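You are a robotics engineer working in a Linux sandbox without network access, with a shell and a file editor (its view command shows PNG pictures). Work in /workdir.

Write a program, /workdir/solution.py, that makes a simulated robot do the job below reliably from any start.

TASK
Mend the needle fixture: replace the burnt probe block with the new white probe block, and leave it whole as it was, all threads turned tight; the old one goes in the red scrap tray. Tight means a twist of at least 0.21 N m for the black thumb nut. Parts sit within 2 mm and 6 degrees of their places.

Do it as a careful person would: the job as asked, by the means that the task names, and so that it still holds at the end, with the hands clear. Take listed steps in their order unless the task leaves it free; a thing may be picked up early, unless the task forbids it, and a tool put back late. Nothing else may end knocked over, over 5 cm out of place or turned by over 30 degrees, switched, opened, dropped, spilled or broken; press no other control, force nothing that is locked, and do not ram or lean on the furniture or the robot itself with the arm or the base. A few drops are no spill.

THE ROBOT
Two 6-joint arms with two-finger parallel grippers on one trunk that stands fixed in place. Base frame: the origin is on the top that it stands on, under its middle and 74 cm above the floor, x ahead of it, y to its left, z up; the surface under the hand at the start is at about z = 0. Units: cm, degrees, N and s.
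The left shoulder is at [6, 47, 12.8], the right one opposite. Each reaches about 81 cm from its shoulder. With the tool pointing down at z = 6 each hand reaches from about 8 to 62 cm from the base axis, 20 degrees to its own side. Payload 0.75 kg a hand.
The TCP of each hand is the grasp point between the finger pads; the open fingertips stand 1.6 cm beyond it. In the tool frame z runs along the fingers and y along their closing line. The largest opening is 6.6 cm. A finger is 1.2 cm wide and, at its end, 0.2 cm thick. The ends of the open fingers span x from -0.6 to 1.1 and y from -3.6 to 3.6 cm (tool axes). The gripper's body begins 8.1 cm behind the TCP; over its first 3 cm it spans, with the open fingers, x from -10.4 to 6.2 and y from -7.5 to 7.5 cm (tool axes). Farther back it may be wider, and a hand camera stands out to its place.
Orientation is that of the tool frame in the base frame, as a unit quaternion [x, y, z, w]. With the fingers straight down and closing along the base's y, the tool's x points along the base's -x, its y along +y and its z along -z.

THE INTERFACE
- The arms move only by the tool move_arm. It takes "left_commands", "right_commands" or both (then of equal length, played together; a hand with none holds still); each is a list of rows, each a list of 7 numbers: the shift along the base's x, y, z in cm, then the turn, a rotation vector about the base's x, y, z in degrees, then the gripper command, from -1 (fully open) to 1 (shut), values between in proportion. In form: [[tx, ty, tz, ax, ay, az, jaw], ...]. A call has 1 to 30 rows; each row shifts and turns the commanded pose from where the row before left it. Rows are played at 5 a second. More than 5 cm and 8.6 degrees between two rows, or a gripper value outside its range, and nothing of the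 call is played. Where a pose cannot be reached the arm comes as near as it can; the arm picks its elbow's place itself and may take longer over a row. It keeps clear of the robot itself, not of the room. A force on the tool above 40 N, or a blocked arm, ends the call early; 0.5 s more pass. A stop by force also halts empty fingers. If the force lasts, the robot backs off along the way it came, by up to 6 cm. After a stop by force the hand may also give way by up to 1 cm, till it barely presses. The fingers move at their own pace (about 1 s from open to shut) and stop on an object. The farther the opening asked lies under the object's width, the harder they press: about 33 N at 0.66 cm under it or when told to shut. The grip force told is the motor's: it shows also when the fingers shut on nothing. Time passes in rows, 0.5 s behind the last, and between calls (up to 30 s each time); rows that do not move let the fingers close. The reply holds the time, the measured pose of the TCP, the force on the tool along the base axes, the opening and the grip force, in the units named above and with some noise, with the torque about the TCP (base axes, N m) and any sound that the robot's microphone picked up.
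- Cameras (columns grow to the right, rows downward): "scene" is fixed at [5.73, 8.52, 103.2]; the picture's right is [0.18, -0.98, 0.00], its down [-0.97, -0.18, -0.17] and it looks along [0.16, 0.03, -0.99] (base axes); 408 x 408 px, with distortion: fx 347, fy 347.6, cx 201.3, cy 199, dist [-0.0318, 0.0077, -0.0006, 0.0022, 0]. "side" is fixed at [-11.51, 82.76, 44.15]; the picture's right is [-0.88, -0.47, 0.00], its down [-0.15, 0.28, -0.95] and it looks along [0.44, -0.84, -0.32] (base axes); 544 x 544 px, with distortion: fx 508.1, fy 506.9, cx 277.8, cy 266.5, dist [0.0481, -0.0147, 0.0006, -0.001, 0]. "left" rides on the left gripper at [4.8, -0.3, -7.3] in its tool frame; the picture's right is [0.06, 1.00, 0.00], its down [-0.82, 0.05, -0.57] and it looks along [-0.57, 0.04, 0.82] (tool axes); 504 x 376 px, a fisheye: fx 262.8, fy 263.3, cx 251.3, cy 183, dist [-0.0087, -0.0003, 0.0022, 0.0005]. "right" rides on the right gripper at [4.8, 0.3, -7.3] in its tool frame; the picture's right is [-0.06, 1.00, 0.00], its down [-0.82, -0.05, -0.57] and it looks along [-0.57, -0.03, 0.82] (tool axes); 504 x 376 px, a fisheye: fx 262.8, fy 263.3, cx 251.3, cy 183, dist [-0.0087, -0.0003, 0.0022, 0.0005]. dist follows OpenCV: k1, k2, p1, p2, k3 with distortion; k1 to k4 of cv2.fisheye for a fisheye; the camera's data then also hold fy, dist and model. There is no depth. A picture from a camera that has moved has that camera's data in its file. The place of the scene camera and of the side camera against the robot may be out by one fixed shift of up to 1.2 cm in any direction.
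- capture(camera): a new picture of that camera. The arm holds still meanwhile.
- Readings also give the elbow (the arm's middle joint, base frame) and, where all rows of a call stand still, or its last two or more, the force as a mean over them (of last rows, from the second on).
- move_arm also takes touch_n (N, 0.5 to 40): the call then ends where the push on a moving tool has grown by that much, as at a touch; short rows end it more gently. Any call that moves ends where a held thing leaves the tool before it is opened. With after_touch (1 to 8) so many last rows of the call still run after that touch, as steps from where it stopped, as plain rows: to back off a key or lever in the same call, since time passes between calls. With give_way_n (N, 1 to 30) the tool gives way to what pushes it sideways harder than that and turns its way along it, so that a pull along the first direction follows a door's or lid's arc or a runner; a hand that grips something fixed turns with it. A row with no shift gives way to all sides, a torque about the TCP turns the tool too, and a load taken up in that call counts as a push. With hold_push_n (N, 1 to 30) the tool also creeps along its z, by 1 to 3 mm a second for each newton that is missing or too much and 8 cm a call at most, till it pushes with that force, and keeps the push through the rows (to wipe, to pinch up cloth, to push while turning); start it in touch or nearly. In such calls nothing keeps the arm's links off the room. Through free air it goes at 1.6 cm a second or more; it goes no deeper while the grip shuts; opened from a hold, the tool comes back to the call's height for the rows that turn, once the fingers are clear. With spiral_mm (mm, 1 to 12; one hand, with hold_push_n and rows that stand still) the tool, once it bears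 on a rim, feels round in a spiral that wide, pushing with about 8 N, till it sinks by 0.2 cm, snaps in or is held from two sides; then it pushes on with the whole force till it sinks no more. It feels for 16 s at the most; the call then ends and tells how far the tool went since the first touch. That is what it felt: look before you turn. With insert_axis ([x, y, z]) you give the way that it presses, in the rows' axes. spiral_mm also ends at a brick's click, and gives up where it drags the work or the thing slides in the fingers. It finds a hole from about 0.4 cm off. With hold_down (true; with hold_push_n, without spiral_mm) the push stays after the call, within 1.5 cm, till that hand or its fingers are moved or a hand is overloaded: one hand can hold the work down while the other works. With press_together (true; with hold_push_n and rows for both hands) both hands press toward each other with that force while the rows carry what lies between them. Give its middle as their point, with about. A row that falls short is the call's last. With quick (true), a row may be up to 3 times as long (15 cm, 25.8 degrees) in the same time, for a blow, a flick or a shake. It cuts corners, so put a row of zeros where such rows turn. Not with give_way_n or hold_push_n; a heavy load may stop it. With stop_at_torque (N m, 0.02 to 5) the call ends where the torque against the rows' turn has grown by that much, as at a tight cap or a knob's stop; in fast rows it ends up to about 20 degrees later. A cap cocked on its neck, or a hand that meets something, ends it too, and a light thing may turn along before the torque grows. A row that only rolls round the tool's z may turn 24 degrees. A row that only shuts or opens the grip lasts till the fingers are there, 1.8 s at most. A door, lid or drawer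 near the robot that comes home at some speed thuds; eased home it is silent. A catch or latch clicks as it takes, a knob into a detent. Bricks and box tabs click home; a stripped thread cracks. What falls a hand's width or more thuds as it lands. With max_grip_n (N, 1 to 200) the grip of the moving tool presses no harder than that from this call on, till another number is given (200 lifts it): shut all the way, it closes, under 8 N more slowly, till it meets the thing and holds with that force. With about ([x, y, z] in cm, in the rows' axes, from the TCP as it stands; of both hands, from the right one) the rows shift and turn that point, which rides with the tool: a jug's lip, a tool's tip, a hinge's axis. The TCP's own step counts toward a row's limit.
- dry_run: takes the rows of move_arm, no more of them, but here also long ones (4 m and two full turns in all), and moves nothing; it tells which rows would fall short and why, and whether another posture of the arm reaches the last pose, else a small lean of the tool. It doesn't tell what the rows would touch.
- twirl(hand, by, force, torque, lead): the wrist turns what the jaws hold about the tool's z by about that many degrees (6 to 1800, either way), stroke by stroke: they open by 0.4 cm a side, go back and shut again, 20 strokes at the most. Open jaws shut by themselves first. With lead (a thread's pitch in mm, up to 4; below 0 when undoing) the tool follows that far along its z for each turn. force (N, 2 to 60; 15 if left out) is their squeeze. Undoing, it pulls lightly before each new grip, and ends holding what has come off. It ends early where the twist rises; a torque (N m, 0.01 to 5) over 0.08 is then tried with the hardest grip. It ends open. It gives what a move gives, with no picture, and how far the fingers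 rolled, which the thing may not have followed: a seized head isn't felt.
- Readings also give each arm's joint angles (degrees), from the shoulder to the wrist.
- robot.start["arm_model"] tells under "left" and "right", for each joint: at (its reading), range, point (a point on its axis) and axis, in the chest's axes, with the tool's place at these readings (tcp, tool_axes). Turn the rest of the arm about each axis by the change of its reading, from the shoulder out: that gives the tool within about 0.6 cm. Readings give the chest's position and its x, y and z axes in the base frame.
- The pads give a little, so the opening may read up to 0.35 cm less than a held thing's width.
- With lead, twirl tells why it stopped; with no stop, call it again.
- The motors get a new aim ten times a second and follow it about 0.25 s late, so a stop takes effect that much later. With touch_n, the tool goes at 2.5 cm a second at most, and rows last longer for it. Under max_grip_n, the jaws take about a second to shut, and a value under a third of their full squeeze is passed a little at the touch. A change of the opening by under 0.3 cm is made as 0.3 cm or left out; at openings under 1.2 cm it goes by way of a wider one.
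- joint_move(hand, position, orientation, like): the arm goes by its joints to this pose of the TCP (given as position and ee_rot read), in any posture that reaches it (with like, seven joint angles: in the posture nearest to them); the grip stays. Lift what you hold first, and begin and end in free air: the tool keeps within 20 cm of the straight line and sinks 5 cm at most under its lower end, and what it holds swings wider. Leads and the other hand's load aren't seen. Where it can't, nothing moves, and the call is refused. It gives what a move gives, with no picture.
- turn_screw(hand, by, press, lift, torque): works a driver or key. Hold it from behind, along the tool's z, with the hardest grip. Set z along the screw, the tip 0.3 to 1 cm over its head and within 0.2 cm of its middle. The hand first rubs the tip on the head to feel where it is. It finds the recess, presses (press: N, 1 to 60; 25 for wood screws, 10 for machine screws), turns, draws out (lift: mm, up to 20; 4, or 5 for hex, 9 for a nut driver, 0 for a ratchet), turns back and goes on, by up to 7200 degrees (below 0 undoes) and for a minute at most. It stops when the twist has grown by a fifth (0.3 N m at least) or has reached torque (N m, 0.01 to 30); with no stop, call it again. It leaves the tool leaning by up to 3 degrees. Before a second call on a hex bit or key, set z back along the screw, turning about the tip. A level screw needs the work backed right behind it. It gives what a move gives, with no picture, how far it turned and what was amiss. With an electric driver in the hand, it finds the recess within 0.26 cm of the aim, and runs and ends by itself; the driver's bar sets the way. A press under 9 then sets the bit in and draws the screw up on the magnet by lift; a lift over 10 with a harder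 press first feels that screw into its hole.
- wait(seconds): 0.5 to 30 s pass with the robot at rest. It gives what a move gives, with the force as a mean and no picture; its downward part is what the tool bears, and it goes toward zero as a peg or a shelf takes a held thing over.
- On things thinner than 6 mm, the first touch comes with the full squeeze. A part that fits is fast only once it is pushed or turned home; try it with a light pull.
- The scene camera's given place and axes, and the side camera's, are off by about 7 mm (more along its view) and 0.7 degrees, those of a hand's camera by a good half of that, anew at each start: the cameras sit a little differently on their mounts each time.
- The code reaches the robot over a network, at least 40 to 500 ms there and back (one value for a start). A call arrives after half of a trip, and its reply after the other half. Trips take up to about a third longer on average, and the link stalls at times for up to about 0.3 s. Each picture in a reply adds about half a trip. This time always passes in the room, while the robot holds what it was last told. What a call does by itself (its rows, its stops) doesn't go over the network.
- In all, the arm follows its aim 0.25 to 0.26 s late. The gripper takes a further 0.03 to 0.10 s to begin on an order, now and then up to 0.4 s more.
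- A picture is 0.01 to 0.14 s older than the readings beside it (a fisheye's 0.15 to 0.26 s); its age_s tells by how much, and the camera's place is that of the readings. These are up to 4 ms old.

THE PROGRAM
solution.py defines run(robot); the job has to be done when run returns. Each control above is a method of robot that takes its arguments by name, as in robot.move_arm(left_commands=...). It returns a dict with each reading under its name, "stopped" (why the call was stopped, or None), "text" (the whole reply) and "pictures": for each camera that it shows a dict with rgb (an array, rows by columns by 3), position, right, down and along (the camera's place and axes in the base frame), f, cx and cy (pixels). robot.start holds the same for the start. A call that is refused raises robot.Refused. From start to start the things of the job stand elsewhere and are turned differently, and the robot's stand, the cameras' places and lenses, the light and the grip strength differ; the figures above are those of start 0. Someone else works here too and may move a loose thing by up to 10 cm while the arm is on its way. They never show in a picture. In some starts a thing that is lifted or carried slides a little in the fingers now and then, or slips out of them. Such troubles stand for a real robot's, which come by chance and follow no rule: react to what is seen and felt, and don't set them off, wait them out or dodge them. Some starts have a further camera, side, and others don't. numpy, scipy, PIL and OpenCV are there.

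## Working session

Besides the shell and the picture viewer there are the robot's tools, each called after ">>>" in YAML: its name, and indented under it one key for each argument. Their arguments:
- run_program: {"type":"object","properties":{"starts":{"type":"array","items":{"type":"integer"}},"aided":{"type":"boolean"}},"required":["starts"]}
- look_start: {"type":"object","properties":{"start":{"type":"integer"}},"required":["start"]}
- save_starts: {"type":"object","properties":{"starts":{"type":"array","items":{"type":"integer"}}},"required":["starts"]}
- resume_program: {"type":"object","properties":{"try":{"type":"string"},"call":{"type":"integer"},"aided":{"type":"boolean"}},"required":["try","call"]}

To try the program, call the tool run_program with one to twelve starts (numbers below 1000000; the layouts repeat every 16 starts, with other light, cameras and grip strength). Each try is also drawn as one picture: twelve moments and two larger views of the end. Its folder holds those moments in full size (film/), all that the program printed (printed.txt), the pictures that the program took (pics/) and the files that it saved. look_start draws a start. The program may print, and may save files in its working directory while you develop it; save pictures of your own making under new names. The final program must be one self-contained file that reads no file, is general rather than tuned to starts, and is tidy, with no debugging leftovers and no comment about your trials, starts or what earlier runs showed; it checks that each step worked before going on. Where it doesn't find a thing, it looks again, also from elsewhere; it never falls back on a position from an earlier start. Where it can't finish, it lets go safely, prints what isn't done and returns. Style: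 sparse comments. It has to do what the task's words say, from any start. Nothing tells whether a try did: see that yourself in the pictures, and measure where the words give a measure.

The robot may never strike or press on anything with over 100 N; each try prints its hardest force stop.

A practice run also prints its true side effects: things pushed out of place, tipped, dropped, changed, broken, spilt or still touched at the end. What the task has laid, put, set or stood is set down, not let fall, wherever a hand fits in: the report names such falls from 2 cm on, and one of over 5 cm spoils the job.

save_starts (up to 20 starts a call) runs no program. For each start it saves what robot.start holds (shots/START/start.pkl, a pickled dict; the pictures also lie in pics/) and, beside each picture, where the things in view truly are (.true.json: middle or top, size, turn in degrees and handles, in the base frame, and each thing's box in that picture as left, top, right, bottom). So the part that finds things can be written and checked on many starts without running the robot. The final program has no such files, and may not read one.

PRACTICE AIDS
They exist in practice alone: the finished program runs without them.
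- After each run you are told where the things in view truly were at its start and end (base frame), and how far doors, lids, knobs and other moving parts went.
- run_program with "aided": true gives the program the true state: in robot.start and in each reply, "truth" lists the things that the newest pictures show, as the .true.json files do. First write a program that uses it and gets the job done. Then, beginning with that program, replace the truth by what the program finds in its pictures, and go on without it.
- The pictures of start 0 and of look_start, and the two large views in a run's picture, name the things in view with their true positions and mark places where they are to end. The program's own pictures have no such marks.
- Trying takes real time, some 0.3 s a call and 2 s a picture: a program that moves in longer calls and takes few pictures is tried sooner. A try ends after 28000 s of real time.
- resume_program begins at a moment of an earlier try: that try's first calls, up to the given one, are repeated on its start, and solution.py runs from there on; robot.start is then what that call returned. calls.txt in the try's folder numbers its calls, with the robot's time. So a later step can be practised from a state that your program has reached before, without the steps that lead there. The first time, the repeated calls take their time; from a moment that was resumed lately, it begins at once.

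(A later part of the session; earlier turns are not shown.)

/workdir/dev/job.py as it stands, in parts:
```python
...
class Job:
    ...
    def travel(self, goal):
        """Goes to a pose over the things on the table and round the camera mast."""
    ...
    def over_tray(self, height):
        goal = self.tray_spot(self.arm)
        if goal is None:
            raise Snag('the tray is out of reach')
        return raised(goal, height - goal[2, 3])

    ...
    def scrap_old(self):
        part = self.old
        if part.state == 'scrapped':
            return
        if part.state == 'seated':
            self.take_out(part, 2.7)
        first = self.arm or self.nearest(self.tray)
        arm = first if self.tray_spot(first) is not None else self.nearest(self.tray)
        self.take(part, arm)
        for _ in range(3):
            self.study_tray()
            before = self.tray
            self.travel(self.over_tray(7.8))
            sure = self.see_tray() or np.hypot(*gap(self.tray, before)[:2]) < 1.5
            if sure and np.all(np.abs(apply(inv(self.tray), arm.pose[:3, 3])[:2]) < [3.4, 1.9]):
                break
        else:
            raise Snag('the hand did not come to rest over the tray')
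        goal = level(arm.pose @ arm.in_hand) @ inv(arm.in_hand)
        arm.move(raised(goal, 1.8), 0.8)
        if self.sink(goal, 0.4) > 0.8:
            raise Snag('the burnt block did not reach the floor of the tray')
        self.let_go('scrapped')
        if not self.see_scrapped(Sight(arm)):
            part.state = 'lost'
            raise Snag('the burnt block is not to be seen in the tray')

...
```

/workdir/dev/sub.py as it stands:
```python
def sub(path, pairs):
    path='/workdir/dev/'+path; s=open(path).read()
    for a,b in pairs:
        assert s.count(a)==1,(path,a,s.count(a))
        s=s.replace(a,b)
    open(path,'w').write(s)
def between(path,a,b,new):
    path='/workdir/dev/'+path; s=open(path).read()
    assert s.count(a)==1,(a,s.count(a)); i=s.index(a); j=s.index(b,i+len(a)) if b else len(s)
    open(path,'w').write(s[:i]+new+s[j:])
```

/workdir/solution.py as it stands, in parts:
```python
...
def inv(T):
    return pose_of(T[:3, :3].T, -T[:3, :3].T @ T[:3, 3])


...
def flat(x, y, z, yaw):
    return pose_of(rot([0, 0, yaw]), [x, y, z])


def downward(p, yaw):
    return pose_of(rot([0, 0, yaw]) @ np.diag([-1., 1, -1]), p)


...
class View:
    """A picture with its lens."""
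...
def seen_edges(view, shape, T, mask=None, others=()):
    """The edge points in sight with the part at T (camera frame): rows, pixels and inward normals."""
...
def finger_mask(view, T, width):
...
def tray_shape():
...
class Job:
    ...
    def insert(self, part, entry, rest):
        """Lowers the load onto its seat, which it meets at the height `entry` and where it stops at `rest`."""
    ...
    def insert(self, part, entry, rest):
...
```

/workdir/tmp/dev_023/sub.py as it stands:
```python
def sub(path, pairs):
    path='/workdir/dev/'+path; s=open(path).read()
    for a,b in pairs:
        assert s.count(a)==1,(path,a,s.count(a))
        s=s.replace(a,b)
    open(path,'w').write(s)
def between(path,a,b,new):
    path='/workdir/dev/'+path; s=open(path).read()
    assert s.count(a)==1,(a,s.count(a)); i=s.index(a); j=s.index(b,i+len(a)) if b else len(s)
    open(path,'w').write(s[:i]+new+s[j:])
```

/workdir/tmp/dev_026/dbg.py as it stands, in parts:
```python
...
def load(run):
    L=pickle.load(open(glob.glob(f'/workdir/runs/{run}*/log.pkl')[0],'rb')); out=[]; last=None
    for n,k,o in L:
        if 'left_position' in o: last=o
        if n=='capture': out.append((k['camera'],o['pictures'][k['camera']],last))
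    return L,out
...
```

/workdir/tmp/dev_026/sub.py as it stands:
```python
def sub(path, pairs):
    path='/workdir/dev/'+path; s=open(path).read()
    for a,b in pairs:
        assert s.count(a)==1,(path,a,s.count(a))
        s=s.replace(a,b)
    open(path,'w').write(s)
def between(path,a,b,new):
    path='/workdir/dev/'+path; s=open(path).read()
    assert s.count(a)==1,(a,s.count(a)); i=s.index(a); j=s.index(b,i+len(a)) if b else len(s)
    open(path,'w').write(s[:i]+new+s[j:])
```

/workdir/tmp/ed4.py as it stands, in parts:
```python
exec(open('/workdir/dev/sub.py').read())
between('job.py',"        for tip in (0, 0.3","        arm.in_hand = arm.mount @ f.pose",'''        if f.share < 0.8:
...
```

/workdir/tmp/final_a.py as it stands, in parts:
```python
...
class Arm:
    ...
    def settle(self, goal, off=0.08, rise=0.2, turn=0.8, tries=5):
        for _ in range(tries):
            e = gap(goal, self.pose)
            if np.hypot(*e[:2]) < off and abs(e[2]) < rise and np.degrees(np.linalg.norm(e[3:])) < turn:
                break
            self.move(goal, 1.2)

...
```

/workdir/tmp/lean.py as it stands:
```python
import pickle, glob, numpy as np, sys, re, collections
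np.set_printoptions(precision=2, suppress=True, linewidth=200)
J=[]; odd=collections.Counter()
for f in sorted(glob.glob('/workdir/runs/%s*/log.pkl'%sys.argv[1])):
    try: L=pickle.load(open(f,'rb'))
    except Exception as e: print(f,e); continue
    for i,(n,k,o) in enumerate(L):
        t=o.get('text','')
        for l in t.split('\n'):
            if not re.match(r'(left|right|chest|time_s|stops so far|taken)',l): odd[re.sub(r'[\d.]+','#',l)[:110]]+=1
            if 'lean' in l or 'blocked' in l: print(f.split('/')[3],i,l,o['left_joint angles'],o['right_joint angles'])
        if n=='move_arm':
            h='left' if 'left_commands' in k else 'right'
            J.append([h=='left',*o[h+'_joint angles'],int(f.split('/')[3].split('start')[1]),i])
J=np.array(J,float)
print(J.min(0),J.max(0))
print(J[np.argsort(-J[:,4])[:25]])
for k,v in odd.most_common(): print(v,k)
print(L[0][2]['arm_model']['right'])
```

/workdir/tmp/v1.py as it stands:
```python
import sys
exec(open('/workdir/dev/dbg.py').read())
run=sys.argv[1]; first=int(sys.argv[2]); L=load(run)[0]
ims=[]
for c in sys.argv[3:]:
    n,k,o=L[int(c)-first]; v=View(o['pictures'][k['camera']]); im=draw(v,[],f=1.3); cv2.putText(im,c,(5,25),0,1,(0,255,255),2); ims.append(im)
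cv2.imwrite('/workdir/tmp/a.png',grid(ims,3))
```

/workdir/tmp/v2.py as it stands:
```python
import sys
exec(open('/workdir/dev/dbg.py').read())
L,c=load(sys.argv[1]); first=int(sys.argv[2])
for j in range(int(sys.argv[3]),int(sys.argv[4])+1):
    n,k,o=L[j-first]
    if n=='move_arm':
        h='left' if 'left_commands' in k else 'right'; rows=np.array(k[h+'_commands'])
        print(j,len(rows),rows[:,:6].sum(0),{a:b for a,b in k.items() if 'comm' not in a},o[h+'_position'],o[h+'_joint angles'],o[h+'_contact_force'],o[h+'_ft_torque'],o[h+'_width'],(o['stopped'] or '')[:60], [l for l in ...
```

```bash
cd /workdir; cat > tmp/tv.py <<'E'
import sys; sys.path.insert(0,'/workdir')
from solution import *
class R: pass
for s in (0,5,17):
    r=R(); r.start=r.last=pickle.load(open(f'/workdir/shots/{s}/start.pkl','rb'))
    job=Job(r)
    for arm in job.arms:
        v=View(r.start['pictures'][arm.hand]); mask=finger_mask(v,inv(arm.mount),2.5)
        ih=inv(downward([0,0,3.3],0))
        for turn in (0,90):
          for x,y in ((0,0),(2.7,0),(-2.7,0),(0,1.3),(0,-1.3)):
            out=[]
            for h,b,t in ((11, 3, 0), (14, 0, 0.7), (14, 4, 0), (14, 0, -0.7), (12, -3, 0), (17, 0, 0)):
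                T=downward([x,y,h],np.radians(turn))@flat(b,0,0,t)
                E,uv,n=seen_edges(v,tray_shape(),inv(T@arm.mount),mask,[(job.old.shape,inv(arm.mount)@ih)])
                out.append((int((np.abs(E[:,4])>.5).sum()),int((np.abs(E[:,3])>.5).sum())))
            if s==0 or (x,y)==(0,0): print(s,arm.hand,turn,x,y,out)
E
python3 tmp/tv.py
```

```text
0 left 0 0 0 [(42, 41), (33, 59), (33, 42), (37, 57), (0, 69), (14, 80)]
0 left 0 2.7 0 [(9, 61), (22, 60), (33, 62), (31, 58), (11, 49), (3, 74)]
0 left 0 -2.7 0 [(63, 21), (37, 55), (44, 21), (39, 54), (0, 69), (33, 60)]
0 left 0 0 1.3 [(39, 41), (33, 62), (33, 37), (37, 50), (0, 68), (9, 72)]
0 left 0 0 -1.3 [(41, 41), (34, 55), (33, 41), (37, 61), (0, 70), (19, 80)]
0 left 90 0 0 [(35, 44), (45, 54), (36, 43), (41, 55), (62, 20), (66, 47)]
0 left 90 2.7 0 [(35, 44), (39, 53), (35, 43), (44, 52), (62, 20), (66, 52)]
0 left 90 -2.7 0 [(36, 43), (45, 50), (33, 43), (32, 56), (62, 22), (58, 57)]
0 left 90 0 1.3 [(46, 43), (45, 44), (46, 43), (41, 49), (52, 22), (66, 55)]
0 left 90 0 -1.3 [(25, 51), (43, 58), (26, 43), (41, 58), (66, 7), (65, 43)]
0 right 0 0 0 [(42, 41), (35, 57), (33, 41), (32, 59), (0, 69), (11, 79)]
0 right 0 2.7 0 [(7, 61), (29, 57), (33, 61), (22, 58), (11, 48), (2, 73)]
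0 right 0 -2.7 0 [(64, 20), (37, 54), (44, 21), (36, 55), (0, 68), (33, 59)]
0 right 0 0 1.3 [(41, 40), (36, 60), (33, 41), (32, 53), (0, 70), (16, 79)]
0 right 0 0 -1.3 [(39, 40), (35, 50), (33, 41), (33, 60), (0, 68), (6, 71)]
0 right 90 0 0 [(35, 43), (40, 54), (35, 43), (44, 53), (62, 20), (66, 44)]
0 right 90 2.7 0 [(35, 43), (31, 54), (35, 43), (45, 50), (61, 21), (59, 55)]
0 right 90 -2.7 0 [(34, 43), (43, 51), (35, 43), (37, 53), (61, 20), (66, 51)]
0 right 90 0 1.3 [(45, 43), (40, 49), (45, 43), (43, 45), (52, 22), (66, 51)]
0 right 90 0 -1.3 [(25, 52), (41, 57), (25, 44), (43, 57), (66, 3), (65, 43)]
5 left 0 0 0 [(43, 41), (32, 59), (34, 40), (36, 57), (0, 69), (10, 80)]
5 left 90 0 0 [(35, 43), (44, 53), (36, 43), (40, 54), (62, 19), (66, 46)]
5 right 0 0 0 [(43, 39), (35, 56), (35, 39), (31, 58), (0, 68), (7, 78)]
5 right 90 0 0 [(34, 44), (39, 53), (34, 43), (43, 52), (61, 20), (66, 43)]
17 left 0 0 0 [(42, 41), (32, 59), (34, 41), (36, 57), (0, 69), (11, 80)]
17 left 90 0 0 [(35, 44), (45, 53), (35, 43), (40, 55), (62, 20), (66, 46)]
17 right 0 0 0 [(43, 41), (37, 57), (34, 41), (34, 59), (0, 69), (14, 80)]
17 right 90 0 0 [(35, 43), (41, 55), (36, 43), (44, 54), (62, 20), (66, 46)]
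```

>>> resume_program:
  try: "028_start104"
  call: 174
  aided: true

```text
start 104: the program ran to its end; ended at 653 s after 223 calls; force stops 0; side effects: none; picture: runs/029_start104/film.png
truly, at the start (base frame, cm): needle fixture middle [35.8, 15.1, 3.5], turned -102.0 degrees; blue probe block middle [36.5, 20.1, 3.9], turned -102.0 degrees; white probe block middle [20.4, -5.5, 2.1], turned -49.0 degrees; yellow probe block middle [34.3, 10.3, 3.9], turned -102.0 degrees; green guide plate middle [35.4, 15.2, 4.3], turned -102.0 degrees; black thumb nut middle [37.3, 23.8, 6.4], turned -102.0 degrees; black thumb nut middle [33.5, 6.6, 6.4], turned -102.0 degrees; burnt probe block middle [35.4, 15.2, 3.9], turned -102.0 degrees; red scrap tray top [15.8, 8.2, 0.4], turned 94.0 degrees; red scrap tray middle [15.8, 8.2, 1.4], turned 94.0 degrees; fixture leaflet middle [56.9, 6.4, 13.3], turned -85.0 degrees
truly, at the end (base frame, cm): needle fixture middle [35.5, 15.2, 3.5], turned -100.0 degrees; blue probe block middle [36.0, 20.1, 3.9], turned -100.0 degrees; white probe block middle [35.2, 15.2, 3.9], turned -100.0 degrees; yellow probe block middle [34.2, 10.3, 3.9], turned -100.0 degrees; green guide plate middle [35.2, 15.3, 4.3], turned -100.0 degrees; black thumb nut middle [36.7, 23.9, 6.4], turned 51.0 degrees; black thumb nut middle [33.6, 6.6, 6.4], turned -121.0 degrees; burnt probe block middle [15.7, 8.4, 2.5], turned -85.0 degrees; red scrap tray top [15.8, 8.2, 0.4], turned 94.0 degrees; red scrap tray middle [15.8, 8.2, 1.4], turned 94.0 degrees; needle bin middle [63.5, 57.0, 3.0], turned -90.0 degrees
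nut tightened to 0.38 N m as read
nut tightened to 0.42 N m as read
ALL DONE
```

```bash
cd /workdir; python3 - <<'E'
exec(open('/workdir/dev/sub.py').read())
sub('job.py',[("(14, 0, -0.7), (12, -3, 0), (17, 0, 0)):","(14, 0, -0.7), (17, 0, 0)):"),
("""            before = self.tray
            self.travel(self.over_tray(7.8))
""","""            goal, before = self.over_tray(7.8), self.tray
            self.travel(goal)
            arm.settle(goal, 0.4, 0.6, 2, 2)
""")])
E
./mk.sh
```

```text
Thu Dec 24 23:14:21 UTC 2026
```

>>> run_program:
  starts: [112,113,114,115,116,117,118,119,120,121,122,123]
  aided: true

```text
start 112: the program ran to its end; ended at 662 s after 411 calls; force stops 0; side effects: none; picture: runs/030_start112/film.png
truly, at the start (base frame, cm): needle fixture middle [28.0, 20.5, 3.5], turned -90.0 degrees; blue probe block middle [27.7, 25.5, 3.9], turned -90.0 degrees; white probe block middle [20.7, 0.4, 2.1], turned -17.0 degrees; yellow probe block middle [27.7, 15.5, 3.9], turned -90.0 degrees; green guide plate middle [27.7, 20.5, 4.3], turned -90.0 degrees; black thumb nut middle [27.7, 29.3, 6.4], turned -90.0 degrees; black thumb nut middle [27.7, 11.7, 6.4], turned -90.0 degrees; burnt probe block middle [27.7, 20.5, 3.9], turned -90.0 degrees; red scrap tray top [21.9, -22.4, 0.4], turned -136.0 degrees; fixture leaflet middle [51.0, 3.0, 13.3], turned -94.0 degrees; red scrap tray middle [21.9, -22.4, 1.4], turned -136.0 degrees
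truly, at the end (base frame, cm): needle fixture middle [27.8, 20.5, 3.5], turned -89.0 degrees; blue probe block middle [27.3, 25.5, 3.9], turned -89.0 degrees; white probe block middle [27.4, 20.5, 3.9], turned -89.0 degrees; yellow probe block middle [27.5, 15.5, 3.9], turned -89.0 degrees; green guide plate middle [27.4, 20.4, 4.3], turned -89.0 degrees; black thumb nut middle [27.2, 29.3, 6.4], turned -146.0 degrees; black thumb nut middle [27.6, 11.7, 6.4], turned 32.0 degrees; burnt probe block middle [21.9, -22.7, 2.5], turned -135.0 degrees; red scrap tray top [21.9, -22.4, 0.4], turned -136.0 degrees; red scrap tray middle [21.9, -22.4, 1.4], turned -136.0 degrees; needle bin middle [58.5, 57.0, 3.0], turned -90.0 degrees
nut tightened to 0.45 N m as read
nut tightened to 0.46 N m as read
ALL DONE

start 113: the program ran to its end; ended at 736 s after 432 calls; force stops 0; side effects: none; picture: runs/030_start113/film.png
truly, at the start (base frame, cm): needle fixture middle [35.0, 8.2, 3.5], turned -101.0 degrees; blue probe block middle [35.5, 13.2, 3.9], turned -101.0 degrees; white probe block middle [13.5, -23.6, 2.1], turned -180.0 degrees; yellow probe block middle [33.7, 3.4, 3.9], turned -101.0 degrees; green guide plate middle [34.6, 8.3, 4.3], turned -101.0 degrees; black thumb nut middle [36.2, 16.9, 6.4], turned -101.0 degrees; black thumb nut middle [33.0, -0.4, 6.4], turned -101.0 degrees; burnt probe block middle [34.6, 8.3, 3.9], turned -101.0 degrees; red scrap tray top [17.7, -8.1, 0.4], turned -162.0 degrees; red scrap tray middle [17.7, -8.1, 1.4], turned -162.0 degrees; fixture leaflet middle [59.4, -4.6, 13.3], turned -90.0 degrees
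truly, at the end (base frame, cm): needle fixture middle [34.7, 8.3, 3.5], turned -100.0 degrees; blue probe block middle [35.2, 13.3, 3.9], turned -100.0 degrees; white probe block middle [34.3, 8.4, 3.9], turned 79.0 degrees; yellow probe block middle [33.4, 3.4, 3.9], turned -100.0 degrees; green guide plate middle [34.3, 8.3, 4.3], turned -100.0 degrees; black thumb nut middle [35.9, 17.0, 6.4], turned 30.0 degrees; black thumb nut middle [32.8, -0.3, 6.4], turned 69.0 degrees; burnt probe block middle [17.8, -8.4, 2.5], turned -72.0 degrees; red scrap tray top [17.7, -8.1, 0.4], turned -162.0 degrees; needle bin middle [63.5, 52.0, 3.0], turned -90.0 degrees; red scrap tray middle [17.7, -8.1, 1.4], turned -162.0 degrees
nut tightened to 0.44 N m as read
nut tightened to 0.40 N m as read
ALL DONE

start 114: the program ran to its end; ended at 736 s after 425 calls; force stops 0; side effects: none; picture: runs/030_start114/film.png
truly, at the start (base frame, cm): needle fixture middle [31.6, 3.8, 3.5], turned -90.0 degrees; blue probe block middle [31.3, 8.8, 3.9], turned -90.0 degrees; white probe block middle [24.2, -23.4, 2.1], turned 140.0 degrees; yellow probe block middle [31.3, -1.2, 3.9], turned -90.0 degrees; green guide plate middle [31.3, 3.8, 4.3], turned -90.0 degrees; black thumb nut middle [31.3, 12.6, 6.4], turned -90.0 degrees; black thumb nut middle [31.3, -5.0, 6.4], turned -90.0 degrees; burnt probe block middle [31.3, 3.8, 3.9], turned -90.0 degrees; red scrap tray top [13.7, -6.3, 0.4], turned -112.0 degrees; fixture leaflet middle [55.7, -12.8, 13.3], turned -106.0 degrees; red scrap tray middle [13.7, -6.3, 1.4], turned -112.0 degrees
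truly, at the end (base frame, cm): needle fixture middle [31.3, 3.8, 3.5], turned -90.0 degrees; blue probe block middle [31.0, 8.8, 3.9], turned -90.0 degrees; white probe block middle [30.9, 3.8, 3.9], turned 90.0 degrees; yellow probe block middle [30.9, -1.2, 3.9], turned -90.0 degrees; green guide plate middle [30.9, 3.8, 4.3], turned -90.0 degrees; black thumb nut middle [31.0, 12.6, 6.4], turned 54.0 degrees; black thumb nut middle [30.9, -5.0, 6.4], turned 35.0 degrees; burnt probe block middle [13.5, -6.4, 2.5], turned -112.0 degrees; red scrap tray top [13.7, -6.3, 0.4], turned -112.0 degrees; needle bin middle [63.5, 42.0, 3.0], turned -90.0 degrees; fixture leaflet middle [55.7, -12.8, 13.3], turned -106.0 degrees; red scrap tray middle [13.7, -6.3, 1.4], turned -112.0 degrees
nut tightened to 0.47 N m as read
nut tightened to 0.41 N m as read
ALL DONE

start 115: the program ran to its end; ended at 738 s after 455 calls; force stops 0; side effects: none; picture: runs/030_start115/film.png
truly, at the start (base frame, cm): needle fixture middle [30.1, 7.6, 3.5], turned -97.0 degrees; blue probe block middle [30.3, 12.6, 3.9], turned -97.0 degrees; white probe block middle [17.9, -17.5, 2.1], turned -36.0 degrees; yellow probe block middle [29.1, 2.6, 3.9], turned -97.0 degrees; green guide plate middle [29.7, 7.6, 4.3], turned -97.0 degrees; black thumb nut middle [30.8, 16.3, 6.4], turned -97.0 degrees; black thumb nut middle [28.7, -1.1, 6.4], turned -97.0 degrees; burnt probe block middle [29.7, 7.6, 3.9], turned -97.0 degrees; red scrap tray top [3.0, -12.2, 0.4], turned -2.0 degrees; fixture leaflet middle [51.0, 1.0, 13.3], turned -97.0 degrees; red scrap tray middle [3.0, -12.2, 1.4], turned -2.0 degrees
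truly, at the end (base frame, cm): needle fixture middle [29.9, 7.6, 3.5], turned -96.0 degrees; blue probe block middle [30.1, 12.6, 3.9], turned -96.0 degrees; white probe block middle [29.6, 7.6, 3.9], turned -97.0 degrees; yellow probe block middle [29.0, 2.7, 3.9], turned -96.0 degrees; green guide plate middle [29.6, 7.5, 4.3], turned -96.0 degrees; black thumb nut middle [30.5, 16.4, 6.4], turned 74.0 degrees; black thumb nut middle [28.5, -1.1, 6.4], turned 31.0 degrees; burnt probe block middle [3.1, -13.3, 2.5], turned -2.0 degrees; red scrap tray top [3.0, -12.2, 0.4], turned -2.0 degrees; needle bin middle [58.5, 47.0, 3.0], turned -90.0 degrees; red scrap tray middle [3.0, -12.2, 1.4], turned -2.0 degrees
nut tightened to 0.38 N m as read
nut tightened to 0.40 N m as read
ALL DONE

start 116: the program ran to its end; ended at 800 s after 425 calls; force stops 0; side effects: none; picture: runs/030_start116/film.png
truly, at the start (base frame, cm): needle fixture middle [33.9, 5.7, 3.5], turned -92.0 degrees; blue probe block middle [33.8, 10.7, 3.9], turned -92.0 degrees; white probe block middle [26.6, -15.9, 2.1], turned -54.0 degrees; yellow probe block middle [33.4, 0.8, 3.9], turned -92.0 degrees; green guide plate middle [33.6, 5.8, 4.3], turned -92.0 degrees; black thumb nut middle [34.0, 14.5, 6.4], turned -92.0 degrees; black thumb nut middle [33.2, -3.0, 6.4], turned -92.0 degrees; burnt probe block middle [33.6, 5.8, 3.9], turned -92.0 degrees; red scrap tray top [19.1, -2.9, 0.4], turned 69.0 degrees; fixture leaflet middle [53.8, 6.8, 13.3], turned -88.0 degrees; red scrap tray middle [19.1, -2.9, 1.4], turned 69.0 degrees
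truly, at the end (base frame, cm): needle fixture middle [33.7, 5.7, 3.5], turned -93.0 degrees; blue probe block middle [33.6, 10.7, 3.9], turned -93.0 degrees; white probe block middle [33.3, 5.7, 3.9], turned -93.0 degrees; yellow probe block middle [33.1, 0.7, 3.9], turned -93.0 degrees; green guide plate middle [33.3, 5.7, 4.3], turned -93.0 degrees; black thumb nut middle [33.8, 14.5, 6.4], turned 103.0 degrees; black thumb nut middle [32.9, -3.1, 6.4], turned 65.0 degrees; burnt probe block middle [19.1, -2.7, 2.5], turned -111.0 degrees; red scrap tray top [19.1, -2.9, 0.4], turned 69.0 degrees; needle bin middle [63.5, 47.0, 3.0], turned -90.0 degrees; fixture leaflet middle [53.8, 6.8, 13.3], turned -88.0 degrees; red scrap tray middle [19.1, -2.9, 1.4], turned 69.0 degrees
nut tightened to 0.38 N m as read
nut tightened to 0.39 N m as read
ALL DONE

start 117: the program ran to its end; ended at 760 s after 437 calls; force stops 0; side effects: none; picture: runs/030_start117/film.png
truly, at the start (base frame, cm): needle fixture middle [34.2, 1.5, 3.5], turned -98.0 degrees; blue probe block middle [34.5, 6.5, 3.9], turned -98.0 degrees; white probe block middle [32.5, -21.9, 2.1], turned 46.0 degrees; yellow probe block middle [33.1, -3.4, 3.9], turned -98.0 degrees; green guide plate middle [33.8, 1.5, 4.3], turned -98.0 degrees; black thumb nut middle [35.0, 10.3, 6.4], turned -98.0 degrees; black thumb nut middle [32.6, -7.2, 6.4], turned -98.0 degrees; burnt probe block middle [33.8, 1.5, 3.9], turned -98.0 degrees; red scrap tray top [15.9, -15.3, 0.4], turned -125.0 degrees; fixture leaflet middle [54.7, -8.0, 13.3], turned -89.0 degrees; red scrap tray middle [15.9, -15.3, 1.4], turned -125.0 degrees
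truly, at the end (base frame, cm): needle fixture middle [33.8, 1.7, 3.5], turned -96.0 degrees; blue probe block middle [33.9, 6.7, 3.9], turned -96.0 degrees; white probe block middle [33.4, 1.8, 3.9], turned 84.0 degrees; yellow probe block middle [32.9, -3.2, 3.9], turned -96.0 degrees; green guide plate middle [33.4, 1.8, 4.3], turned -96.0 degrees; black thumb nut middle [34.3, 10.5, 6.4], turned 59.0 degrees; black thumb nut middle [32.5, -7.0, 6.4], turned 28.0 degrees; burnt probe block middle [15.8, -15.7, 2.5], turned -125.0 degrees; red scrap tray top [15.9, -15.3, 0.4], turned -125.0 degrees; needle bin middle [58.5, 42.0, 3.0], turned -90.0 degrees; red scrap tray middle [15.9, -15.3, 1.4], turned -125.0 degrees; fixture leaflet middle [54.7, -8.0, 13.3], turned -89.0 degrees
nut tightened to 0.39 N m as read
nut tightened to 0.39 N m as read
ALL DONE

start 118: the program ran to its end; ended at 765 s after 432 calls; force stops 0; side effects: none; picture: runs/030_start118/film.png
truly, at the start (base frame, cm): needle fixture middle [22.2, 13.4, 3.5], turned -104.0 degrees; blue probe block middle [23.0, 18.3, 3.9], turned -104.0 degrees; white probe block middle [26.6, -12.3, 2.1], turned 66.0 degrees; yellow probe block middle [20.6, 8.6, 3.9], turned -104.0 degrees; green guide plate middle [21.8, 13.5, 4.3], turned -104.0 degrees; black thumb nut middle [23.9, 22.0, 6.4], turned -104.0 degrees; black thumb nut middle [19.8, 4.9, 6.4], turned -104.0 degrees; burnt probe block middle [21.8, 13.5, 3.9], turned -104.0 degrees; red scrap tray top [10.0, -13.9, 0.4], turned 94.0 degrees; fixture leaflet middle [46.1, -9.8, 13.3], turned -78.0 degrees; red scrap tray middle [10.0, -13.9, 1.4], turned 94.0 degrees
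truly, at the end (base frame, cm): needle fixture middle [21.9, 13.6, 3.5], turned -102.0 degrees; blue probe block middle [22.5, 18.6, 3.9], turned -102.0 degrees; white probe block middle [21.5, 13.7, 3.9], turned 78.0 degrees; yellow probe block middle [20.5, 8.8, 3.9], turned -102.0 degrees; green guide plate middle [21.6, 13.7, 4.3], turned -102.0 degrees; black thumb nut middle [23.3, 22.3, 6.4], turned -165.0 degrees; black thumb nut middle [19.7, 5.1, 6.4], turned -129.0 degrees; burnt probe block middle [9.8, -14.1, 2.5], turned -176.0 degrees; red scrap tray top [10.0, -13.9, 0.4], turned 94.0 degrees; needle bin middle [58.5, 47.0, 3.0], turned -90.0 degrees; fixture leaflet middle [46.1, -9.8, 13.3], turned -78.0 degrees; red scrap tray middle [10.0, -13.9, 1.4], turned 94.0 degrees
nut tightened to 0.37 N m as read
nut tightened to 0.37 N m as read
ALL DONE

start 119: the program ran to its end; ended at 712 s after 425 calls; force stops 0; side effects: none; picture: runs/030_start119/film.png
truly, at the start (base frame, cm): needle fixture middle [36.6, 2.5, 3.5], turned -85.0 degrees; blue probe block middle [35.8, 7.4, 3.9], turned -85.0 degrees; white probe block middle [26.5, -13.2, 2.1], turned 135.0 degrees; yellow probe block middle [36.7, -2.5, 3.9], turned -85.0 degrees; green guide plate middle [36.3, 2.5, 4.3], turned -85.0 degrees; black thumb nut middle [35.4, 11.2, 6.4], turned -85.0 degrees; black thumb nut middle [37.1, -6.3, 6.4], turned -85.0 degrees; burnt probe block middle [36.3, 2.5, 3.9], turned -85.0 degrees; red scrap tray top [14.3, 0.5, 0.4], turned -13.0 degrees; red scrap tray middle [14.3, 0.5, 1.4], turned -13.0 degrees; fixture leaflet middle [60.1, -8.8, 13.3], turned -89.0 degrees
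truly, at the end (base frame, cm): needle fixture middle [36.3, 2.3, 3.5], turned -87.0 degrees; blue probe block middle [35.6, 7.3, 3.9], turned -87.0 degrees; white probe block middle [35.9, 2.3, 3.9], turned -87.0 degrees; yellow probe block middle [36.2, -2.7, 3.9], turned -87.0 degrees; green guide plate middle [35.9, 2.3, 4.3], turned -87.0 degrees; black thumb nut middle [35.4, 11.0, 6.4], turned 98.0 degrees; black thumb nut middle [36.5, -6.5, 6.4], turned 44.0 degrees; burnt probe block middle [15.4, 0.5, 2.5], turned -103.0 degrees; red scrap tray top [14.3, 0.5, 0.4], turned -13.0 degrees
nut tightened to 0.44 N m as read
nut tightened to 0.45 N m as read
ALL DONE

start 120: the program ran to its end; ended at 651 s after 390 calls; force stops 0; side effects: none; picture: runs/030_start120/film.png
truly, at the start (base frame, cm): needle fixture middle [35.8, 15.1, 3.5], turned -102.0 degrees; blue probe block middle [36.5, 20.1, 3.9], turned -102.0 degrees; white probe block middle [20.4, -5.5, 2.1], turned -49.0 degrees; yellow probe block middle [34.3, 10.3, 3.9], turned -102.0 degrees; green guide plate middle [35.4, 15.2, 4.3], turned -102.0 degrees; black thumb nut middle [37.3, 23.8, 6.4], turned -102.0 degrees; black thumb nut middle [33.5, 6.6, 6.4], turned -102.0 degrees; burnt probe block middle [35.4, 15.2, 3.9], turned -102.0 degrees; red scrap tray top [15.8, 8.2, 0.4], turned 94.0 degrees; red scrap tray middle [15.8, 8.2, 1.4], turned 94.0 degrees; fixture leaflet middle [56.9, 6.4, 13.3], turned -85.0 degrees
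truly, at the end (base frame, cm): needle fixture middle [35.4, 15.2, 3.5], turned -101.0 degrees; blue probe block middle [36.1, 20.2, 3.9], turned -101.0 degrees; white probe block middle [35.1, 15.3, 3.9], turned -101.0 degrees; yellow probe block middle [34.1, 10.4, 3.9], turned -101.0 degrees; green guide plate middle [35.2, 15.2, 4.3], turned -101.0 degrees; black thumb nut middle [36.8, 23.9, 6.4], turned 81.0 degrees; black thumb nut middle [33.4, 6.7, 6.4], turned -116.0 degrees; burnt probe block middle [15.9, 8.0, 2.5], turned -85.0 degrees; red scrap tray top [15.8, 8.2, 0.4], turned 94.0 degrees; red scrap tray middle [15.8, 8.2, 1.4], turned 94.0 degrees; needle bin middle [63.5, 57.0, 3.0], turned -90.0 degrees
nut tightened to 0.46 N m as read
nut tightened to 0.37 N m as read
ALL DONE

start 121: the program ran to its end; ended at 808 s after 454 calls; force stops 0; side effects: none; picture: runs/030_start121/film.png
truly, at the start (base frame, cm): needle fixture middle [27.1, 15.4, 3.5], turned -56.0 degrees; blue probe block middle [24.0, 19.4, 3.9], turned -56.0 degrees; white probe block middle [27.7, -7.4, 2.1], turned -104.0 degrees; yellow probe block middle [29.6, 11.1, 3.9], turned -56.0 degrees; green guide plate middle [26.8, 15.2, 4.3], turned -56.0 degrees; black thumb nut middle [21.9, 22.5, 6.4], turned -56.0 degrees; black thumb nut middle [31.8, 7.9, 6.4], turned -56.0 degrees; burnt probe block middle [26.8, 15.2, 3.9], turned -56.0 degrees; red scrap tray top [15.5, -12.6, 0.4], turned -141.0 degrees; red scrap tray middle [15.5, -12.6, 1.4], turned -141.0 degrees; fixture leaflet middle [51.7, 8.4, 13.3], turned -94.0 degrees
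truly, at the end (base frame, cm): needle fixture middle [26.9, 15.7, 3.5], turned -56.0 degrees; blue probe block middle [23.8, 19.6, 3.9], turned -56.0 degrees; white probe block middle [26.6, 15.5, 3.9], turned -56.0 degrees; yellow probe block middle [29.4, 11.3, 3.9], turned -56.0 degrees; green guide plate middle [26.6, 15.5, 4.3], turned -56.0 degrees; black thumb nut middle [21.6, 22.8, 6.4], turned -165.0 degrees; black thumb nut middle [31.6, 8.2, 6.4], turned 23.0 degrees; burnt probe block middle [15.6, -13.1, 2.5], turned -51.0 degrees; red scrap tray top [15.5, -12.6, 0.4], turned -141.0 degrees; red scrap tray middle [15.5, -12.6, 1.4], turned -141.0 degrees; needle bin middle [58.5, 57.0, 3.0], turned -90.0 degrees; fixture leaflet middle [51.7, 8.4, 13.3], turned -94.0 degrees
the thumb nut is not where it was
nut tightened to 0.39 N m as read
nut tightened to 0.45 N m as read
ALL DONE

start 122: the program ran to its end; ended at 779 s after 483 calls; force stops 0; side effects: none; picture: runs/030_start122/film.png
truly, at the start (base frame, cm): needle fixture middle [35.7, 10.3, 3.5], turned -92.0 degrees; blue probe block middle [35.6, 15.3, 3.9], turned -92.0 degrees; white probe block middle [11.8, -27.7, 2.1], turned -170.0 degrees; yellow probe block middle [35.2, 5.3, 3.9], turned -92.0 degrees; green guide plate middle [35.4, 10.3, 4.3], turned -92.0 degrees; black thumb nut middle [35.8, 19.1, 6.4], turned -92.0 degrees; black thumb nut middle [35.0, 1.5, 6.4], turned -92.0 degrees; burnt probe block middle [35.4, 10.3, 3.9], turned -92.0 degrees; red scrap tray top [26.7, -16.2, 0.4], turned -9.0 degrees; red scrap tray middle [26.7, -16.2, 1.4], turned -9.0 degrees; fixture leaflet middle [55.0, 4.6, 13.3], turned -85.0 degrees
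truly, at the end (base frame, cm): needle fixture middle [35.5, 10.3, 3.5], turned -93.0 degrees; blue probe block middle [35.4, 15.3, 3.9], turned -93.0 degrees; white probe block middle [35.2, 10.3, 3.9], turned 87.0 degrees; yellow probe block middle [34.9, 5.3, 3.9], turned -93.0 degrees; green guide plate middle [35.2, 10.2, 4.3], turned -93.0 degrees; black thumb nut middle [35.6, 19.1, 6.4], turned 30.0 degrees; black thumb nut middle [34.8, 1.5, 6.4], turned 24.0 degrees; burnt probe block middle [26.7, -16.6, 2.5], turned -100.0 degrees; red scrap tray top [26.7, -16.2, 0.4], turned -9.0 degrees; red scrap tray middle [26.7, -16.2, 1.4], turned -9.0 degrees; needle bin middle [63.5, 47.0, 3.0], turned -90.0 degrees
nut tightened to 0.43 N m as read
the thumb nut is not where it was
nut tightened to 0.40 N m as read
ALL DONE

start 123: the program ran to its end; ended at 773 s after 426 calls; force stops 0; side effects: none; picture: runs/030_start123/film.png
truly, at the start (base frame, cm): needle fixture middle [33.7, 22.3, 3.5], turned -120.0 degrees; blue probe block middle [35.9, 26.8, 3.9], turned -120.0 degrees; white probe block middle [23.5, -8.8, 2.1], turned -4.0 degrees; yellow probe block middle [30.9, 18.2, 3.9], turned -120.0 degrees; green guide plate middle [33.4, 22.5, 4.3], turned -120.0 degrees; black thumb nut middle [37.9, 30.1, 6.4], turned -120.0 degrees; black thumb nut middle [29.0, 14.9, 6.4], turned -120.0 degrees; burnt probe block middle [33.4, 22.5, 3.9], turned -120.0 degrees; red scrap tray top [31.3, 1.0, 0.4], turned -10.0 degrees; needle bin middle [63.5, 57.0, 3.0], turned -90.0 degrees
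truly, at the end (base frame, cm): needle fixture middle [33.6, 22.4, 3.5], turned -120.0 degrees; blue probe block middle [35.8, 26.9, 3.9], turned -120.0 degrees; white probe block middle [33.4, 22.6, 3.9], turned 60.0 degrees; yellow probe block middle [30.8, 18.2, 3.9], turned -120.0 degrees; green guide plate middle [33.4, 22.6, 4.3], turned -120.0 degrees; black thumb nut middle [37.7, 30.2, 6.4], turned 78.0 degrees; black thumb nut middle [28.9, 15.0, 6.4], turned 158.0 degrees; burnt probe block middle [31.5, 0.7, 2.5], turned -99.0 degrees; red scrap tray top [31.3, 1.0, 0.4], turned -10.0 degrees; needle bin middle [63.5, 57.0, 3.0], turned -90.0 degrees
something is in the way of the white block
the thumb nut is not where it was
nut tightened to 0.43 N m as read
nut tightened to 0.47 N m as read
ALL DONE
```

```bash
cd /workdir; for s in 123 121 122; do echo == $s; grep -v learn runs/030_start$s/notes.txt | grep -B9 -A5 SNAG | cut -c1-200; done; python3 tmp/lean.py 030 | grep -i "lean\|block\|sound\|heard\|stopped" | cut -c1-200
```

```text
== 123
[19 42] small white block 115 1.00 [23.17 -8.62 -0.03 -2.37  1.43]
[21 44] small white block 114 0.99 [23.18 -8.59 -0.04 -1.9   1.34]
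[24 47] held 57 0.83 [ 0.02 -0.    0.09 -0.   -0.   -0.  ]
[24 47] spot white block 0.62 [17.   -8.    0.   -2.64  0.  ]
[26 50] held 61 0.86 [ 0.02 -0.    0.09 -0.   -0.    0.  ]
[28 53] sink 0 0.35 [-0.06  0.2   1.07  0.56 -0.06  0.05] [-0.4 -1.2 19.4]
[29 54] sink 1 0.62 [-0.04  0.23  1.07  0.79 -0.07  0.05] [-0.7  1.9 15.6]
[30 56] sink 2 0.62 [-0.03  0.24  1.08  1.02 -0.19  0.04] [-0.7  3.  15.3]
[31 57] sink 3 0.63 [-0.02  0.23  1.08  1.02 -0.19  0.04] [-0.8  2.8 11.9]
[31 57] SNAG something is in the way of the white block
      truth needl[33.7, 22.3, 3.5]-120/0 white[17.2, -8.0, 2.0]-5/1 green[33.4, 22.5, 4.3]-120/0 black[37.9, 30.1, 6.4]-120/0 black[29.0, 14.9, 6.4]-120/0 burnt[33.4, 22.5, 3.9]-120/0
[36 65] small white block 128 0.95 [16.98 -7.92 -0.06 -2.46  0.36]
MARK 2 call 36
[36 65] ===== undo a nut
[40 77] see 337 0.93 [  33.5    22.12    0.04 -117.56    0.22] [0.01 0.02 0.03]
--
[264 468] sink 0 -0.17 [-0.04 -0.19 -0.04 -0.17  0.18 -0.02] [-1.8 -1.   1.2]
[265 470] sink 0 -0.40 [-0.03 -0.19 -0.11 -0.17  0.18 -0.02] [-2.6 -0.3 11.4]
      truth needl[33.7, 22.3, 3.5]-120/0 white[33.5, 22.5, 3.9]60/0 green[33.5, 22.5, 4.3]-120/0 black[23.8, 25.9, 0.8]-67/0 black[13.5, 13.3, 0.8]-45/0 burnt[31.5, 0.7, 2.5]-99/0
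[269 473] see 173 0.96 [  33.11   22.4    -0.05 -117.44    0.4 ] [0.02 0.01 0.02]
[269 473] seated 209 0.87 [-0.05  0.09 -0.05  0.28 -0.2  -0.02]
MARK 8 call 269
[269 473] ===== tighten a nut
[272 478] small thumb nut 0 0.00 [ 17.16  21.94  -0.   158.04   0.  ]
[272 478] small thumb nut 14 0.48 [ 22.98  25.45   0.03 158.04   0.08]
[272 478] SNAG the thumb nut is not where it was
      truth needl[33.7, 22.3, 3.5]-120/0 white[33.5, 22.5, 3.9]60/0 green[33.5, 22.5, 4.3]-120/0 black[23.8, 25.9, 0.8]-67/0 black[13.5, 13.3, 0.8]-45/0 burnt[31.5, 0.7, 2.5]-99/0
[276 483] small thumb nut 68 1.00 [ 23.16  25.93  -0.24 158.04   0.12]
[279 487] small thumb nut 68 1.00 [ 23.33  25.68  -0.22 158.04   0.04]
[281 490] small thumb nut 68 1.00 [ 23.35  25.69  -0.14 158.04   0.73]
[283 492] small thumb nut 67 0.99 [ 23.32  25.7   -0.1  158.04   0.75]
== 121
      truth needl[27.1, 15.4, 3.5]-56/0 white[26.8, 15.2, 3.9]-56/0 green[26.8, 15.2, 4.3]-56/0 black[5.3, 19.3, 0.8]-37/0 black[10.3, 13.2, 0.8]17/0 burnt[15.6, -13.1, 2.5]-51/0
[293 521] see 183 1.00 [ 26.54  15.1    0.   -56.02   0.17] [0.02 0.01 0.01]
[293 521] seated 200 0.91 [-0.03 -0.01 -0.02 -0.04 -0.05 -0.1 ]
MARK 8 call 293
[293 521] ===== tighten a nut
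[296 526] small thumb nut 68 1.00 [  4.99  19.    -0.14 131.21   0.09]
[299 531] small thumb nut 3 0.04 [  5.26  19.42   0.02 131.21   0.02]
[299 531] small thumb nut 21 0.41 [ 16.5   19.     0.03 131.21   0.05]
[299 531] small thumb nut 26 0.38 [  4.41   4.44   0.06 131.21   0.09]
[299 531] SNAG the thumb nut is not where it was
      truth needl[27.1, 15.4, 3.5]-56/0 white[26.8, 15.2, 3.9]-56/0 green[26.8, 15.2, 4.3]-56/0 black[14.4, 17.1, 0.8]-37/0 black[10.3, 13.2, 0.8]17/0 burnt[15.6, -13.1, 2.5]-51/0
[303 536] small thumb nut 68 1.00 [ 14.18  16.92  -0.1  131.21   0.44]
[306 540] small thumb nut 65 0.96 [ 14.07  16.89  -0.16 131.21   0.04]
[309 545] small thumb nut 63 0.93 [ 14.1   16.93   0.03 131.21   0.98]
[311 547] small thumb nut 56 0.82 [ 14.1   16.93   0.03 131.21   0.81]
== 122
[377 610] turned False [-1.9  2.5  0.2] 0.36 2.81 -115.28
[378 611] turned False [ 0.2 -0.7  0.7] 0.43 2.81 -120.32
      truth needl[35.6, 10.3, 3.5]-92/0 white[35.3, 10.4, 3.9]88/0 green[35.3, 10.2, 4.3]-92/0 black[35.6, 19.1, 6.4]31/0 black[26.5, 17.0, 0.8]-102/0 burnt[26.7, -16.6, 2.5]-100/0
[382 616] see 104 1.00 [ 35.73  10.25   0.03 -91.32   0.1 ] [0.02 0.02 0.03]
[382 616] seated 66 0.97 [-0.01  0.02 -0.01 -0.   -0.   -0.  ]
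MARK 9 call 382
[382 616] ===== tighten a nut
[385 620] small thumb nut 6 0.09 [21.61 10.98 -0.01 69.67  0.03]
[385 620] small thumb nut 22 1.00 [26.71 16.9  -0.08 69.67  0.1 ]
[385 620] SNAG the thumb nut is not where it was
      truth needl[35.6, 10.3, 3.5]-92/0 white[35.3, 10.4, 3.9]88/0 green[35.3, 10.2, 4.3]-92/0 black[35.6, 19.1, 6.4]31/0 black[26.5, 17.0, 0.8]-102/0 burnt[26.7, -16.6, 2.5]-100/0
[389 627] small thumb nut 68 1.00 [26.71 17.09 -0.11 69.67  0.2 ]
[392 631] small thumb nut 67 0.99 [26.67 17.02 -0.12 69.67  0.09]
[396 636] small thumb nut 67 0.99 [26.71 17.02 -0.01 69.67  0.94]
[399 638] small thumb nut 67 0.99 [26.71 17.03 -0.02 69.68  1.02]
18 stopped in row # (left hand): the torque grew by the amount asked; the commanded pose is now the measured one
6 stopped in row # (right hand): the torque grew by the amount asked; the commanded pose is now the measured one
```

```bash
cd /workdir; python3 tmp/v2.py 030_start123 0 22 36 | cut -c1-230; python3 tmp/v1.py 030_start123 0 26 32 36
```

```text
22 2 [0. 0. 0. 0. 0. 0.] {'max_grip_n': 30} [23.47, -8.57, 3.15] [66.3, 21.0, 0.0, 100.3, -1.8, 57.9, 67.6] [-0.2, 1.8, 9.6] [-0.11, 0.04, -0.02] 2.48  []
23 4 [ 0.22  0.29  3.22  1.56 -0.78 -0.21] {} [23.39, -8.83, 4.47] [66.3, 19.9, 0.0, 99.1, -1.8, 61.3, 67.6] [-0.8, -0.8, -3.1] [0.07, -0.02, 0.0] 2.48  []
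25 5 [-6.53  0.78  0.89  0.97  0.49  0.16] {} [17.24, -7.69, 5.84] [74.7, 16.1, 0.0, 102.0, -1.4, 60.8, 75.8] [1.2, 5.3, 0.0] [-0.09, -0.04, 0.03] 2.48  []
27 3 [-0.01 -0.32 -2.98 -2.18  0.31  0.15] {} [17.16, -7.73, 4.38] [74.7, 17.5, 0.0, 103.1, -1.4, 58.6, 75.9] [0.1, 0.7, 1.8] [-0.1, 0.04, -0.02] 2.1  []
28 4 [ 0.04 -0.05 -0.7  -0.06 -0.13  0.07] {} [17.2, -7.6, 4.36] [74.8, 17.5, 0.0, 103.2, -1.6, 58.0, 76.0] [-0.4, -1.2, 19.4] [-0.36, 0.36, 0.0] 1.24  []
29 3 [ 0.18 -0.05  0.27 -0.   -0.01 -0.27] {} [17.22, -7.57, 4.36] [74.8, 17.4, 0.0, 103.3, -1.6, 57.7, 75.9] [-0.7, 1.9, 15.6] [-0.32, 0.23, 0.0] 1.24  []
30 3 [ 0.  0. -0.  0. -0.  0.] {} [17.23, -7.56, 4.37] [74.8, 17.3, 0.0, 103.5, -1.6, 57.4, 75.9] [-0.7, 3.0, 15.3] [-0.33, 0.23, 0.01] 1.24  []
31 3 [-0.02 -0.09  0.01 -0.26  0.07 -0.01] {} [17.24, -7.57, 4.37] [74.7, 17.3, 0.0, 103.5, -1.6, 57.4, 75.9] [-0.8, 2.8, 11.9] [0.02, 0.06, 0.02] 1.24  []
33 2 [0. 0. 0. 0. 0. 0.] {} [17.29, -7.74, 4.2] [74.6, 17.5, 0.0, 103.5, -1.6, 57.8, 75.8] [-0.4, -0.8, 6.4] [0.0, 0.06, -0.04] 4.05  []
34 9 [ 0.05  0.53  9.72  2.52 -0.9  -0.19] {} [17.36, -7.73, 11.8] [74.8, 12.0, 0.0, 95.8, -2.0, 71.5, 75.8] [0.5, -0.9, -2.4] [0.12, 0.05, -0.01] 4.04  []
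35 14 [-0.1   0.25  1.56 -5.07 -1.   76.78] {} [17.27, -7.36, 14.66] [75.1, 11.1, 0.0, 91.4, -2.2, 76.8, -0.3] [-0.7, -3.5, 0.0] [0.02, -0.01, -0.01] 4.04  []
```

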